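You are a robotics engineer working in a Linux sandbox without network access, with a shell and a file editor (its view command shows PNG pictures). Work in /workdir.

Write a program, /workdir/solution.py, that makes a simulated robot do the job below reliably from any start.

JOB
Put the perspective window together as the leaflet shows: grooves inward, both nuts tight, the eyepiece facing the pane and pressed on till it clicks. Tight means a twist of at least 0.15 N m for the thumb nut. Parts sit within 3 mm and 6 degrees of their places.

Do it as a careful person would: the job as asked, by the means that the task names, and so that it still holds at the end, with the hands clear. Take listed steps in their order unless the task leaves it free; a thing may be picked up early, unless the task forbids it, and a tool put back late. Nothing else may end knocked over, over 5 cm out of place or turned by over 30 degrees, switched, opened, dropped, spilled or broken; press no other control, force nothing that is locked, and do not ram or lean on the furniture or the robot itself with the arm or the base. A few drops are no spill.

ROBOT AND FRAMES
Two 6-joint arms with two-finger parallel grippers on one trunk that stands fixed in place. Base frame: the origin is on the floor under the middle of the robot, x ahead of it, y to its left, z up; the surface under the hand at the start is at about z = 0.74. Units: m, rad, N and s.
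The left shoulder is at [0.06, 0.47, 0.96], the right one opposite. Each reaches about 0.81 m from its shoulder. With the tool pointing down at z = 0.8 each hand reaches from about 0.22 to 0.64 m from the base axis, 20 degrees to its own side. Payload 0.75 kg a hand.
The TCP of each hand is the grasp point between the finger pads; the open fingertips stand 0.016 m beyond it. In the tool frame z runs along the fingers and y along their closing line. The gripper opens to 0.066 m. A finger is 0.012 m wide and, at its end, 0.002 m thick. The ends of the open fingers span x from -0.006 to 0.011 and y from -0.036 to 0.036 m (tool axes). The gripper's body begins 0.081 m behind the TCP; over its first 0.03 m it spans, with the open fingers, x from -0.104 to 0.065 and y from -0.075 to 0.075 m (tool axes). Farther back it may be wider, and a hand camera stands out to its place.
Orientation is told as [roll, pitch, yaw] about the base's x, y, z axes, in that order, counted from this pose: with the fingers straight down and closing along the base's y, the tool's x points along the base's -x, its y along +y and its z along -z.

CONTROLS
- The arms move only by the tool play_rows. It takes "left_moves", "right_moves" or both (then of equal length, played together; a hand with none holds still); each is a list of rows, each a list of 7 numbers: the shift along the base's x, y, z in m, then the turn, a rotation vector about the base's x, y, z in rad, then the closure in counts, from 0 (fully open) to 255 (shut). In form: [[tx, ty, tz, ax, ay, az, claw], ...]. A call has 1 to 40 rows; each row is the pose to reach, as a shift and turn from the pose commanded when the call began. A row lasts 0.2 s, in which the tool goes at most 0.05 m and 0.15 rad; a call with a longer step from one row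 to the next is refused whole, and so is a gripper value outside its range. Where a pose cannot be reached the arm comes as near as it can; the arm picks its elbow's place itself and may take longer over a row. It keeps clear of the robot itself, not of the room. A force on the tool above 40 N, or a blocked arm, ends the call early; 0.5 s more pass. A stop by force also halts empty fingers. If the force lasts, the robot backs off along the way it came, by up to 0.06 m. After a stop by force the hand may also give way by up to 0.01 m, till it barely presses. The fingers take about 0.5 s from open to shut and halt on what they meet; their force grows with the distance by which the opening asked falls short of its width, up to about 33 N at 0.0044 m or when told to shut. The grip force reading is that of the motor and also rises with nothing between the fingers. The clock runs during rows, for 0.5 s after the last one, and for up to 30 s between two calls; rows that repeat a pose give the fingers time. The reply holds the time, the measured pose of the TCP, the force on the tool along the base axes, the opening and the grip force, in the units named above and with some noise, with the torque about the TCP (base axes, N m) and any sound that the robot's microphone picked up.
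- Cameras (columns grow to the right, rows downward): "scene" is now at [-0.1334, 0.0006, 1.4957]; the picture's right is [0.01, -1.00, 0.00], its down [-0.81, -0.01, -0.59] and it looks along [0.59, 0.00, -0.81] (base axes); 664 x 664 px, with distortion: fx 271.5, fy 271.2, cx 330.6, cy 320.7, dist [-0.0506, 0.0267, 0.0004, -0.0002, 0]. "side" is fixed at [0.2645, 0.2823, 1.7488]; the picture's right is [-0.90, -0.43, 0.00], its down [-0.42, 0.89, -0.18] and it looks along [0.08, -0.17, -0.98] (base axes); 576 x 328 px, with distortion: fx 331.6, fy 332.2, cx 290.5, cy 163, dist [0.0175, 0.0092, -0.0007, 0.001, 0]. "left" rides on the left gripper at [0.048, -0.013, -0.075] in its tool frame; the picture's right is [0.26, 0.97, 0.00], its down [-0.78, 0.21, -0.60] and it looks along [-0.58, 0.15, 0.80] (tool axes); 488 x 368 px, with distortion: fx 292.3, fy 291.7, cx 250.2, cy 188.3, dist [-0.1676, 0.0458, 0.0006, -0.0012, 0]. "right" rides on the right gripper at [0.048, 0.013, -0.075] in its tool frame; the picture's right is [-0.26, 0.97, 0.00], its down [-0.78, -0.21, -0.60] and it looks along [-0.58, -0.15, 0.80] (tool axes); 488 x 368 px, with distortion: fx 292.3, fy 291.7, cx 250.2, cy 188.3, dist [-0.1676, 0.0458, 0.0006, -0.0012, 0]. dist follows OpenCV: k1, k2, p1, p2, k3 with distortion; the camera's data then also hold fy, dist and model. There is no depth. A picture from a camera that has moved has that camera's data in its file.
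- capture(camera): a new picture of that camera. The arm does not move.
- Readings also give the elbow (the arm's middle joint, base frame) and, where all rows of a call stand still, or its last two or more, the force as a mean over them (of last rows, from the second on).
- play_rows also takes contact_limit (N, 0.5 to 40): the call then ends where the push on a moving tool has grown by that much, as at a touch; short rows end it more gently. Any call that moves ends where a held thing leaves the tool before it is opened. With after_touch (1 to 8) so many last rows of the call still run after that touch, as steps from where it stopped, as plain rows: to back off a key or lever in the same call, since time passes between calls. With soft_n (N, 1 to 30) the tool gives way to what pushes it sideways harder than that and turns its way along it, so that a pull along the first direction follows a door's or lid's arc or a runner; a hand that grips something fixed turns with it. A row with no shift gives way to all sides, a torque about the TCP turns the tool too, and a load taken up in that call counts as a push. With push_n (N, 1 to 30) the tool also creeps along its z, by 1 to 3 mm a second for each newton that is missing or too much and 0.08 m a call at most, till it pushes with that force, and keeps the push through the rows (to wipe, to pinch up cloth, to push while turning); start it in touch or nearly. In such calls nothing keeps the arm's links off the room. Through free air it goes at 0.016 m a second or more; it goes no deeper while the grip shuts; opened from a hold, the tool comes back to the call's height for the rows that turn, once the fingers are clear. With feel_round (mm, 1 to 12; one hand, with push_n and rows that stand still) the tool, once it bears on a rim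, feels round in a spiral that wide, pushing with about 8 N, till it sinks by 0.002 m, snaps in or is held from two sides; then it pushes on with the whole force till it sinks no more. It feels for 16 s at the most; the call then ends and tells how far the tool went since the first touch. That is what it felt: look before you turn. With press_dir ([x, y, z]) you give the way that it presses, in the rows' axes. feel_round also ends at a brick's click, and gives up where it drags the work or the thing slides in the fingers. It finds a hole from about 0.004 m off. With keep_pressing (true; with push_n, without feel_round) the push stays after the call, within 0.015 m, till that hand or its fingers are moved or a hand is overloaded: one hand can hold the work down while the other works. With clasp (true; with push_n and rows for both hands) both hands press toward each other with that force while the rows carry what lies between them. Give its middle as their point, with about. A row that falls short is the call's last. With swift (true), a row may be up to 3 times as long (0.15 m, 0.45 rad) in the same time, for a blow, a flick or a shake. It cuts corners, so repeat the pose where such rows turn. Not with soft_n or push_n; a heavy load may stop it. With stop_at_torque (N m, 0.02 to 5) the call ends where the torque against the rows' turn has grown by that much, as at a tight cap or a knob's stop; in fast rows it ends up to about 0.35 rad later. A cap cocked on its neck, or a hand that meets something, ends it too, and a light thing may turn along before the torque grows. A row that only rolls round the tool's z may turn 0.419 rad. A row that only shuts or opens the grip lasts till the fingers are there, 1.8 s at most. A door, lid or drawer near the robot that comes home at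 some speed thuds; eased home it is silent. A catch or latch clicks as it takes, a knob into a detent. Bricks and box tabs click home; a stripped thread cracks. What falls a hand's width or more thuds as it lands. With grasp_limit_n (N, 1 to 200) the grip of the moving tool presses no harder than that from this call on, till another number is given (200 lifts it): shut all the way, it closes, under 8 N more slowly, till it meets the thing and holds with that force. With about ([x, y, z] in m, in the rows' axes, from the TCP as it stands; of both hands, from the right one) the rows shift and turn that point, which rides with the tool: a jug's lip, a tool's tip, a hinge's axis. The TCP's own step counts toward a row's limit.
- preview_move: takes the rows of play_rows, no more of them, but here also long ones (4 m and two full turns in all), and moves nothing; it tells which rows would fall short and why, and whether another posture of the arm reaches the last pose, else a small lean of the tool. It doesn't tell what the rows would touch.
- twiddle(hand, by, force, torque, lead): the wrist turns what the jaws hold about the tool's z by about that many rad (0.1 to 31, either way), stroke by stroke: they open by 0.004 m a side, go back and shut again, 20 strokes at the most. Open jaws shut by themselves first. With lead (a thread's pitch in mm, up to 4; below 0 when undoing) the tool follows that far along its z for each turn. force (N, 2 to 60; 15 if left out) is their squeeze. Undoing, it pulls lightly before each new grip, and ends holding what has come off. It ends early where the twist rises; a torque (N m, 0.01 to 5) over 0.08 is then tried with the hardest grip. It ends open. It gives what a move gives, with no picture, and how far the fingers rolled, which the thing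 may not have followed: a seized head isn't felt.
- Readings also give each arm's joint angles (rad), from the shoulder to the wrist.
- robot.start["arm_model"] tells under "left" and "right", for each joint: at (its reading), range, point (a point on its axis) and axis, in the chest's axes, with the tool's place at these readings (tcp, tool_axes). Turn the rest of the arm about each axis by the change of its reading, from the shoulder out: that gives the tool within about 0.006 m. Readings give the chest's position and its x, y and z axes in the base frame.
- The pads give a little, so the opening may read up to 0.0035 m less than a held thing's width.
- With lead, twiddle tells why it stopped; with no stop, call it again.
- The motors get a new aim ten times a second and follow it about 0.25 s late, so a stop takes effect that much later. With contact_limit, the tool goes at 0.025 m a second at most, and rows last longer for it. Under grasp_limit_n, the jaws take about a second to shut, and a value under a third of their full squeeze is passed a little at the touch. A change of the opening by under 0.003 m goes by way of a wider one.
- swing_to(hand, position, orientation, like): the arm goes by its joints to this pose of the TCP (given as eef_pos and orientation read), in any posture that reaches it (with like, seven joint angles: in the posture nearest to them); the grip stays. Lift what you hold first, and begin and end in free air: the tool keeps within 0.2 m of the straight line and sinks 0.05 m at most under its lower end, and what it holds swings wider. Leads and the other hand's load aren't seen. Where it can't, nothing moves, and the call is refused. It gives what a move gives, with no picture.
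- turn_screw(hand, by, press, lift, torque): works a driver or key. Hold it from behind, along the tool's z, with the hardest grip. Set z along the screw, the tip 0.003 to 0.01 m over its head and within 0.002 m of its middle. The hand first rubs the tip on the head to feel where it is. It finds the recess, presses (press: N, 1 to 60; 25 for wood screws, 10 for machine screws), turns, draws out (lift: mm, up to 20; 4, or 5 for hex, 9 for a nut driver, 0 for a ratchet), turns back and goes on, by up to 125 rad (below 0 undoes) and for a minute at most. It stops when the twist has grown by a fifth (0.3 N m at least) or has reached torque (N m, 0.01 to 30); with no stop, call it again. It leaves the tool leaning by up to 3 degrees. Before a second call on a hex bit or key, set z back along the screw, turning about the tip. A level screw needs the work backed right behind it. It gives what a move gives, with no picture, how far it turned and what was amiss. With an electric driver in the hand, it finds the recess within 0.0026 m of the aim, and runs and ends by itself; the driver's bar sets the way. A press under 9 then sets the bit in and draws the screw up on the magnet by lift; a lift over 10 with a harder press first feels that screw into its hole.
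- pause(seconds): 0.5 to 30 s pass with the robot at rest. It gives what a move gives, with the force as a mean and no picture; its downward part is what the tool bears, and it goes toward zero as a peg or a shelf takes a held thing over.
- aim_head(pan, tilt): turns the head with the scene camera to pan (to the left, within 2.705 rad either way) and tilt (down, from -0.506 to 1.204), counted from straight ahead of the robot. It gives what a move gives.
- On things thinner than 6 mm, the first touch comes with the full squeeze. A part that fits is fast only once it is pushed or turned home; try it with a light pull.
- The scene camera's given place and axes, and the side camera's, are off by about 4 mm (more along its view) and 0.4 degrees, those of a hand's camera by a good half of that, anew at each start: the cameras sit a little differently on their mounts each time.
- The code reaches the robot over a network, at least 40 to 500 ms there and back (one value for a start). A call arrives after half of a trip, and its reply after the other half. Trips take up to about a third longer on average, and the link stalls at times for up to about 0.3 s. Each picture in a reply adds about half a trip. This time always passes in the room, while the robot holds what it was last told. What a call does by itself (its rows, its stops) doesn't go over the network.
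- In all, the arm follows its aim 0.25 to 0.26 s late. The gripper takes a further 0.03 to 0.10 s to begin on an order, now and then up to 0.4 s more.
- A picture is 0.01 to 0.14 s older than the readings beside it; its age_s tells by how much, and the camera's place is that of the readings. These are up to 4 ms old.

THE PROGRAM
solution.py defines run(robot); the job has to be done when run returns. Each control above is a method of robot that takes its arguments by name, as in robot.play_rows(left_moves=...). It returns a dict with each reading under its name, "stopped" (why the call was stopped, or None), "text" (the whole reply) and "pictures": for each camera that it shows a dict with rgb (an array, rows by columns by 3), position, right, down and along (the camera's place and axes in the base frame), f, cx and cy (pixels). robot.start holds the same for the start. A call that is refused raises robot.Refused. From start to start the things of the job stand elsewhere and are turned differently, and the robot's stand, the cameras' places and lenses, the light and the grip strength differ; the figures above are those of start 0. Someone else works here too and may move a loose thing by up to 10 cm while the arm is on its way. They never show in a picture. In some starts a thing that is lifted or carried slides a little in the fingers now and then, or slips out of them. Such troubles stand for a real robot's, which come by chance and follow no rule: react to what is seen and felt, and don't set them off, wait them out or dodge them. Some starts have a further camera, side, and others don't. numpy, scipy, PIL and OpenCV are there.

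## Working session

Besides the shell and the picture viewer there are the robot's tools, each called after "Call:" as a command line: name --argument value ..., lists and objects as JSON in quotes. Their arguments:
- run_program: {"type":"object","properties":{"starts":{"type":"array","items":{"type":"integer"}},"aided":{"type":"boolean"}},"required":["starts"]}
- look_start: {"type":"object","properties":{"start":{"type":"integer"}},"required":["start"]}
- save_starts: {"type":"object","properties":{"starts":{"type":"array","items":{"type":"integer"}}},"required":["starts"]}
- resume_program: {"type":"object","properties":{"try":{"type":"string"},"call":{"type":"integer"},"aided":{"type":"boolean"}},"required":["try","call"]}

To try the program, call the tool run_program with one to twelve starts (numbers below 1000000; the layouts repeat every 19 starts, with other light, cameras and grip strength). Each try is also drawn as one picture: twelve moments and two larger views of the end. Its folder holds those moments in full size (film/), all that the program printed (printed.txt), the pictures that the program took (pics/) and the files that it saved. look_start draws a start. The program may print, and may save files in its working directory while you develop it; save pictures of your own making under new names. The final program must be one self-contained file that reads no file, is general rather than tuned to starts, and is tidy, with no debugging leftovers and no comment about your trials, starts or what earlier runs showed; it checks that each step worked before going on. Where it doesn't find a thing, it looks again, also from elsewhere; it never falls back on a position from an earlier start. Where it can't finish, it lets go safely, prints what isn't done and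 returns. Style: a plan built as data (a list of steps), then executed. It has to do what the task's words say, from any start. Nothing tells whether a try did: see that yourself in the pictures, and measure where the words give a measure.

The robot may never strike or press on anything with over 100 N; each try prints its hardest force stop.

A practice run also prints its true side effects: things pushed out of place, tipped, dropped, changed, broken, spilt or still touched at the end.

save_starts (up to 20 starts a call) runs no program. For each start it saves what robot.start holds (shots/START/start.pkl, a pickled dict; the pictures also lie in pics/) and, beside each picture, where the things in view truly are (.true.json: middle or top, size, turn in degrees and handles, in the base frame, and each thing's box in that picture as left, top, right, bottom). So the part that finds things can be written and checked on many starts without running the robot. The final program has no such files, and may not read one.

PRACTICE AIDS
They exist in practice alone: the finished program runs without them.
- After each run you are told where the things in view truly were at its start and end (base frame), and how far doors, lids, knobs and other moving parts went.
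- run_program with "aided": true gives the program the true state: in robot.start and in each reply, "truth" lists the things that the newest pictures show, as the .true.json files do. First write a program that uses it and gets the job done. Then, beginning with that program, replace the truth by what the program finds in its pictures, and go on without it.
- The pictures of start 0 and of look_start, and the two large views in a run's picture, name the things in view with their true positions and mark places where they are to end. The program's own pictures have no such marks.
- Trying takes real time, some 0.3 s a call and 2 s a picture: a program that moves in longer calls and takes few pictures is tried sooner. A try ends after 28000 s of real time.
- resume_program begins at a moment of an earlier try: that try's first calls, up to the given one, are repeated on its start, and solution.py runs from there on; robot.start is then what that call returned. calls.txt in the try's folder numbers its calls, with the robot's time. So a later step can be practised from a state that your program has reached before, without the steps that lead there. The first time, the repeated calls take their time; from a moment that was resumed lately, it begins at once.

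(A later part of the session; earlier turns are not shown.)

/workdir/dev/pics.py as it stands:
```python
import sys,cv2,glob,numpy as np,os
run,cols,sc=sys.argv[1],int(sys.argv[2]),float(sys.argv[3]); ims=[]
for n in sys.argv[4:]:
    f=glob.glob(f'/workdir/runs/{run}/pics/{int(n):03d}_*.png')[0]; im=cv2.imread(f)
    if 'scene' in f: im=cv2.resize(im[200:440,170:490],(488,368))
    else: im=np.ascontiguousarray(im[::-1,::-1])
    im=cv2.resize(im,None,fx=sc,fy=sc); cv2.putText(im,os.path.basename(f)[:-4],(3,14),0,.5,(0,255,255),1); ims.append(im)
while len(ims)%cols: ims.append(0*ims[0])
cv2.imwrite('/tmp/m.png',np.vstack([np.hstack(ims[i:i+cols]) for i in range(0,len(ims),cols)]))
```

View /tmp/m.png

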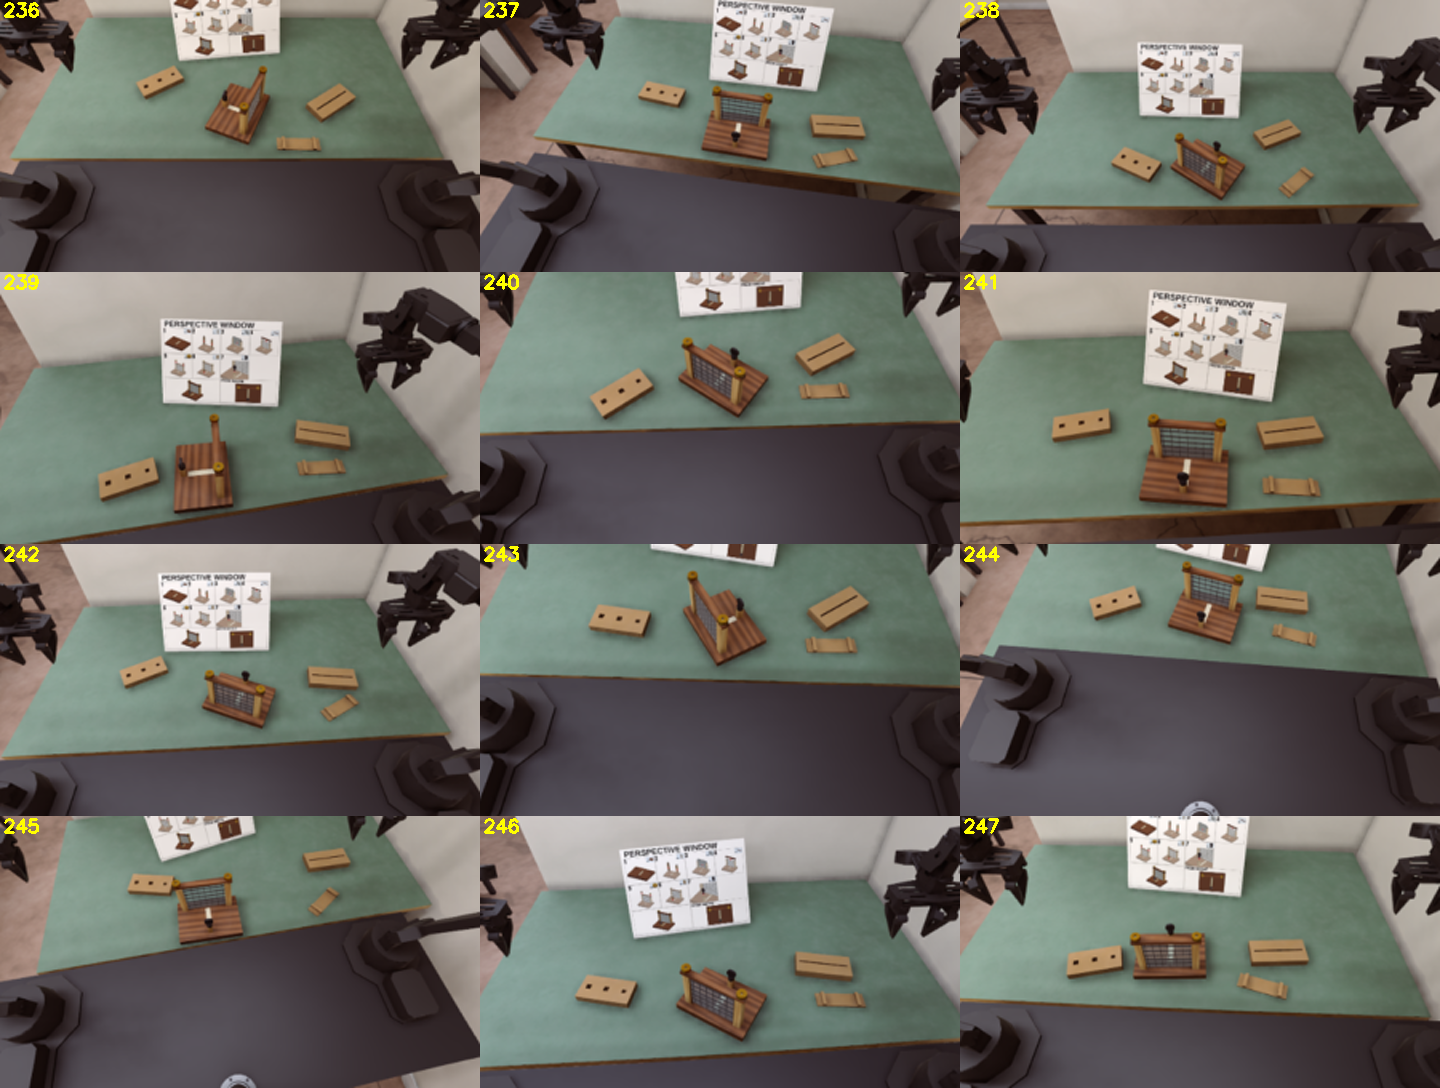

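View /tmp/n.png

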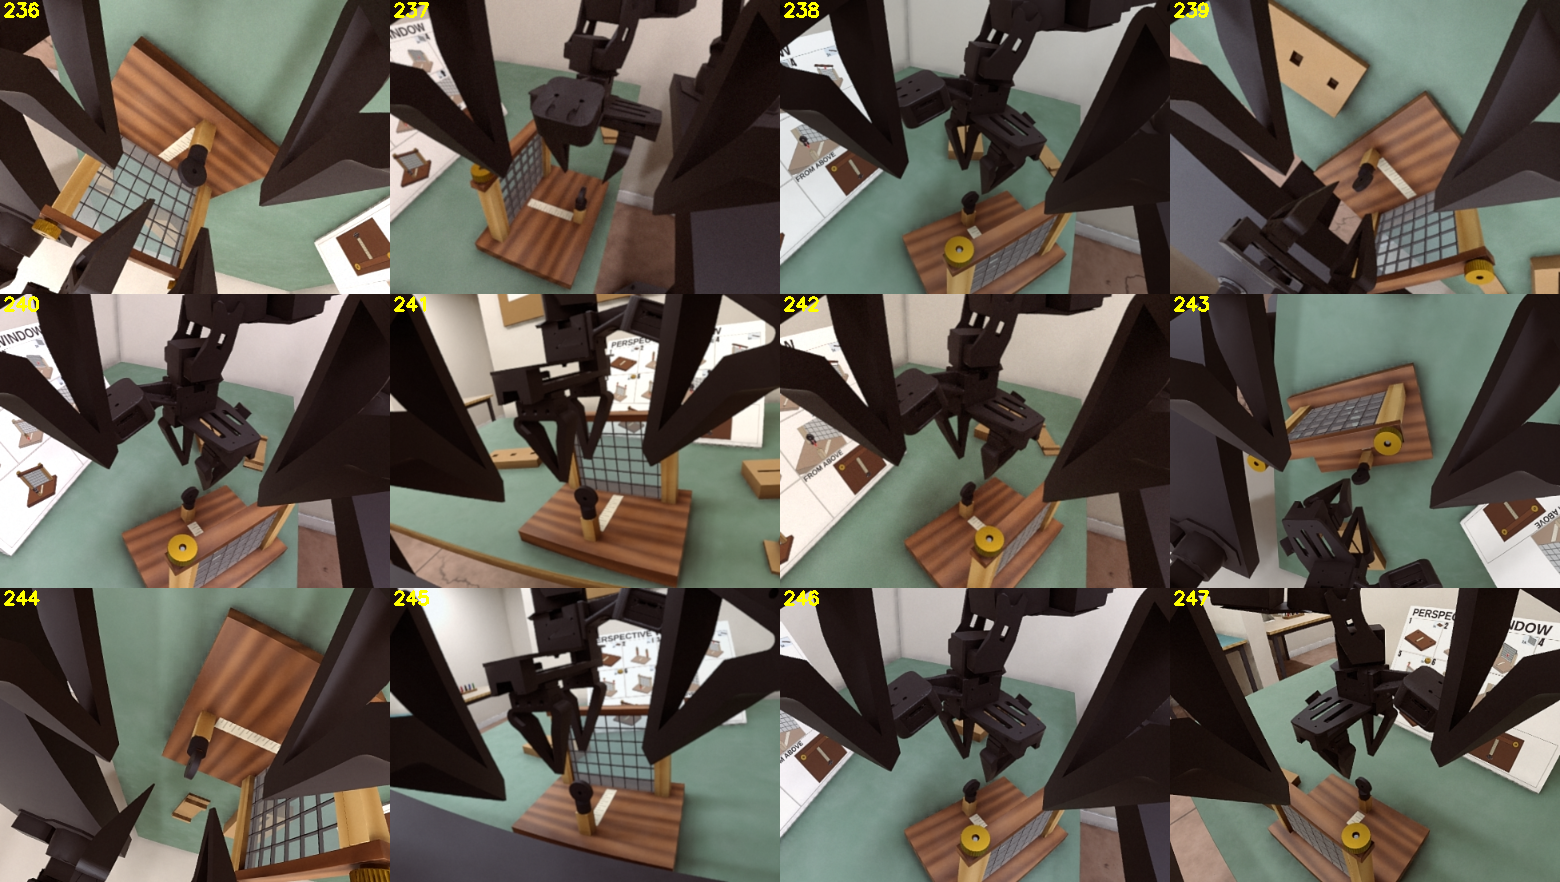

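```bash
cd /workdir; ls runs/057_start247/pics | grep png | sort -n | sed -n 40,135p | tr '\n' ' '
```

```text
153_right.png 161_left.png 162_right.png 170_left.png 171_right.png 176_left.png 177_right.png 192_left.png 193_right.png 196_left.png 203_left.png 204_right.png 215_left.png 216_right.png 223_right.png 226_right.png 230_left.png 232_left.png 238_left.png 241_left.png 243_right.png 250_left.png 251_right.png 257_left.png 258_right.png 267_left.png 268_right.png 275_right.png 278_right.png 280_right.png 287_right.png 290_right.png 292_left.png 301_right.png 302_left.png 311_right.png 312_left.png 315_right.png 316_left.png 318_right.png 319_left.png 321_right.png 322_left.png 325_right.png 326_left.png 328_right.png 329_left.png 336_scene.png 337_left.png 339_left.png 342_right.png 344_left.png 353_right.png 354_left.png 360_right.png 361_left.png 366_right.png 367_left.png 377_right.png 378_left.png 381_right.png 382_left.png 389_right.png 390_left.png 399_scene.png 400_left.png 401_left.png 403_right.png 405_left.png 413_right.png 414_left.png 424_right.png 425_left.png 432_right.png 433_left.png 440_right.png 441_left.png 443_right.png 444_left.png 447_right.png 448_left.png 454_left.png 457_right.png 459_right.png 464_right.png 468_right.png 470_left.png 476_right.png 477_left.png 479_right.png 480_left.png 486_left.png 489_left.png 492_left.png 494_left.png 500_left.png 
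```

```bash
cd /workdir; python dev/pics.py 057_start247 4 0.8 292 302 316 322 329 344 361 367 378 382 390 405 425 441 444 454; cmp solution.py runs/057_start247/solution.py && echo same
```

```text
same
```

View /tmp/m.png

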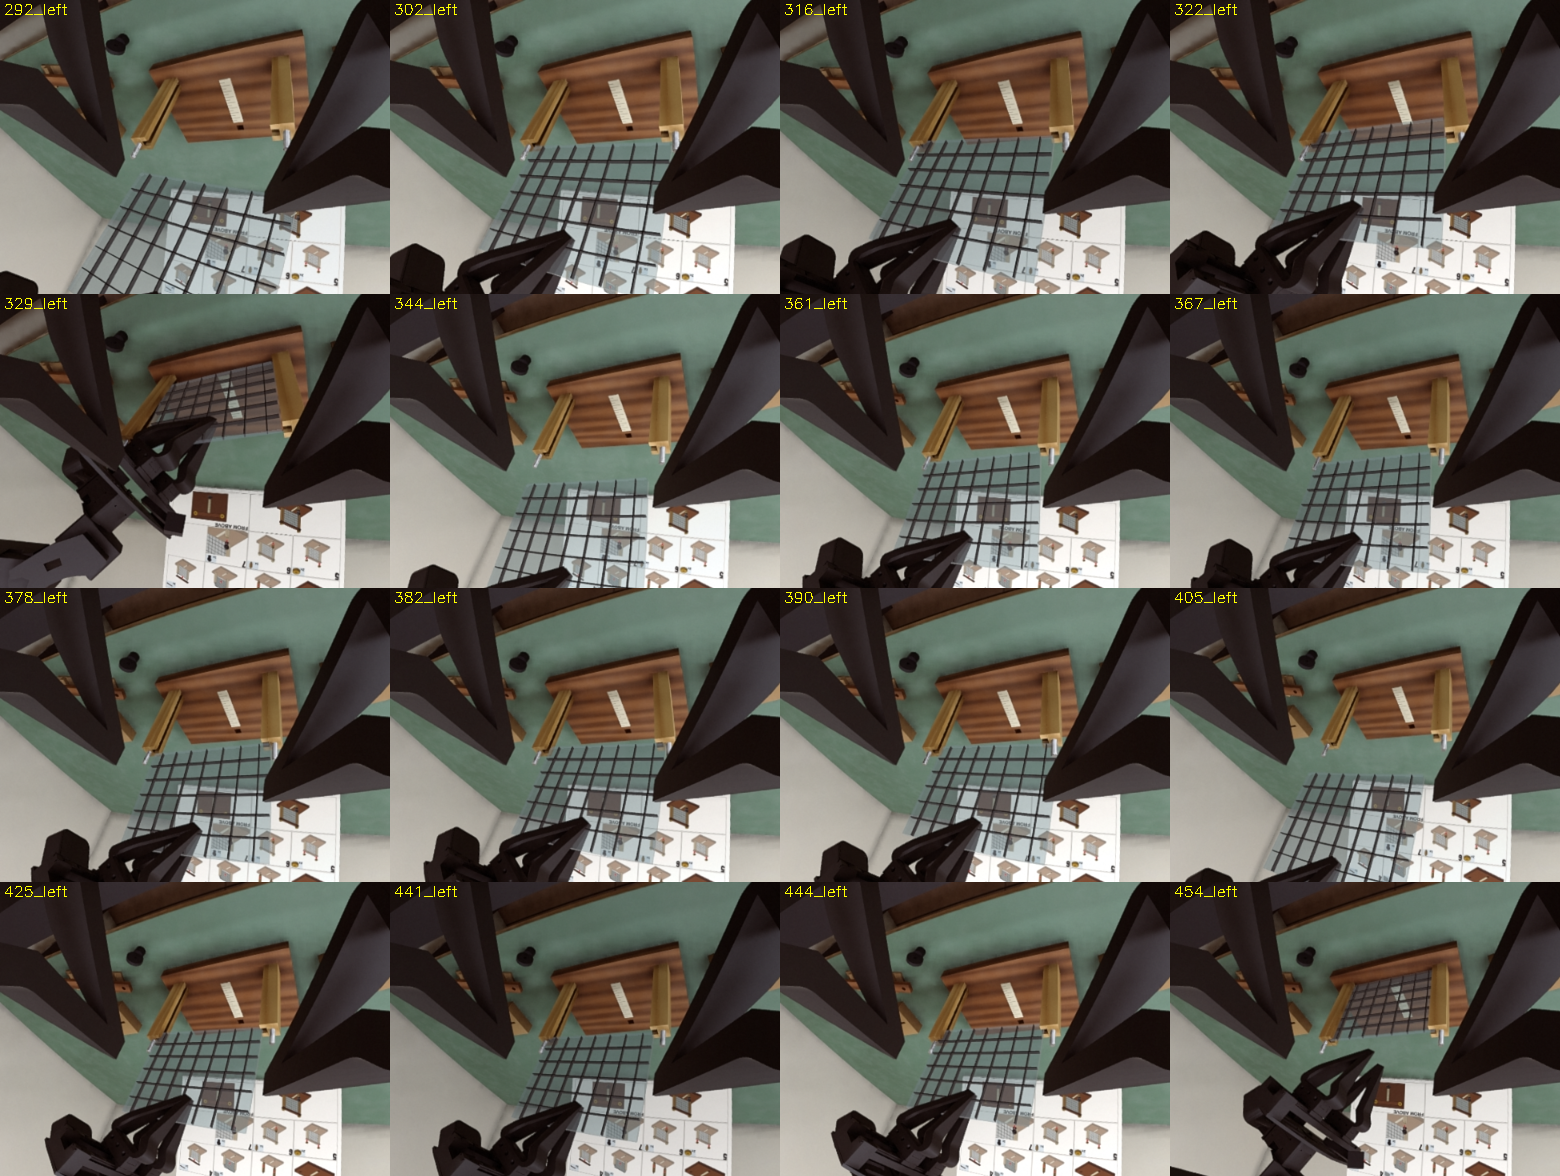

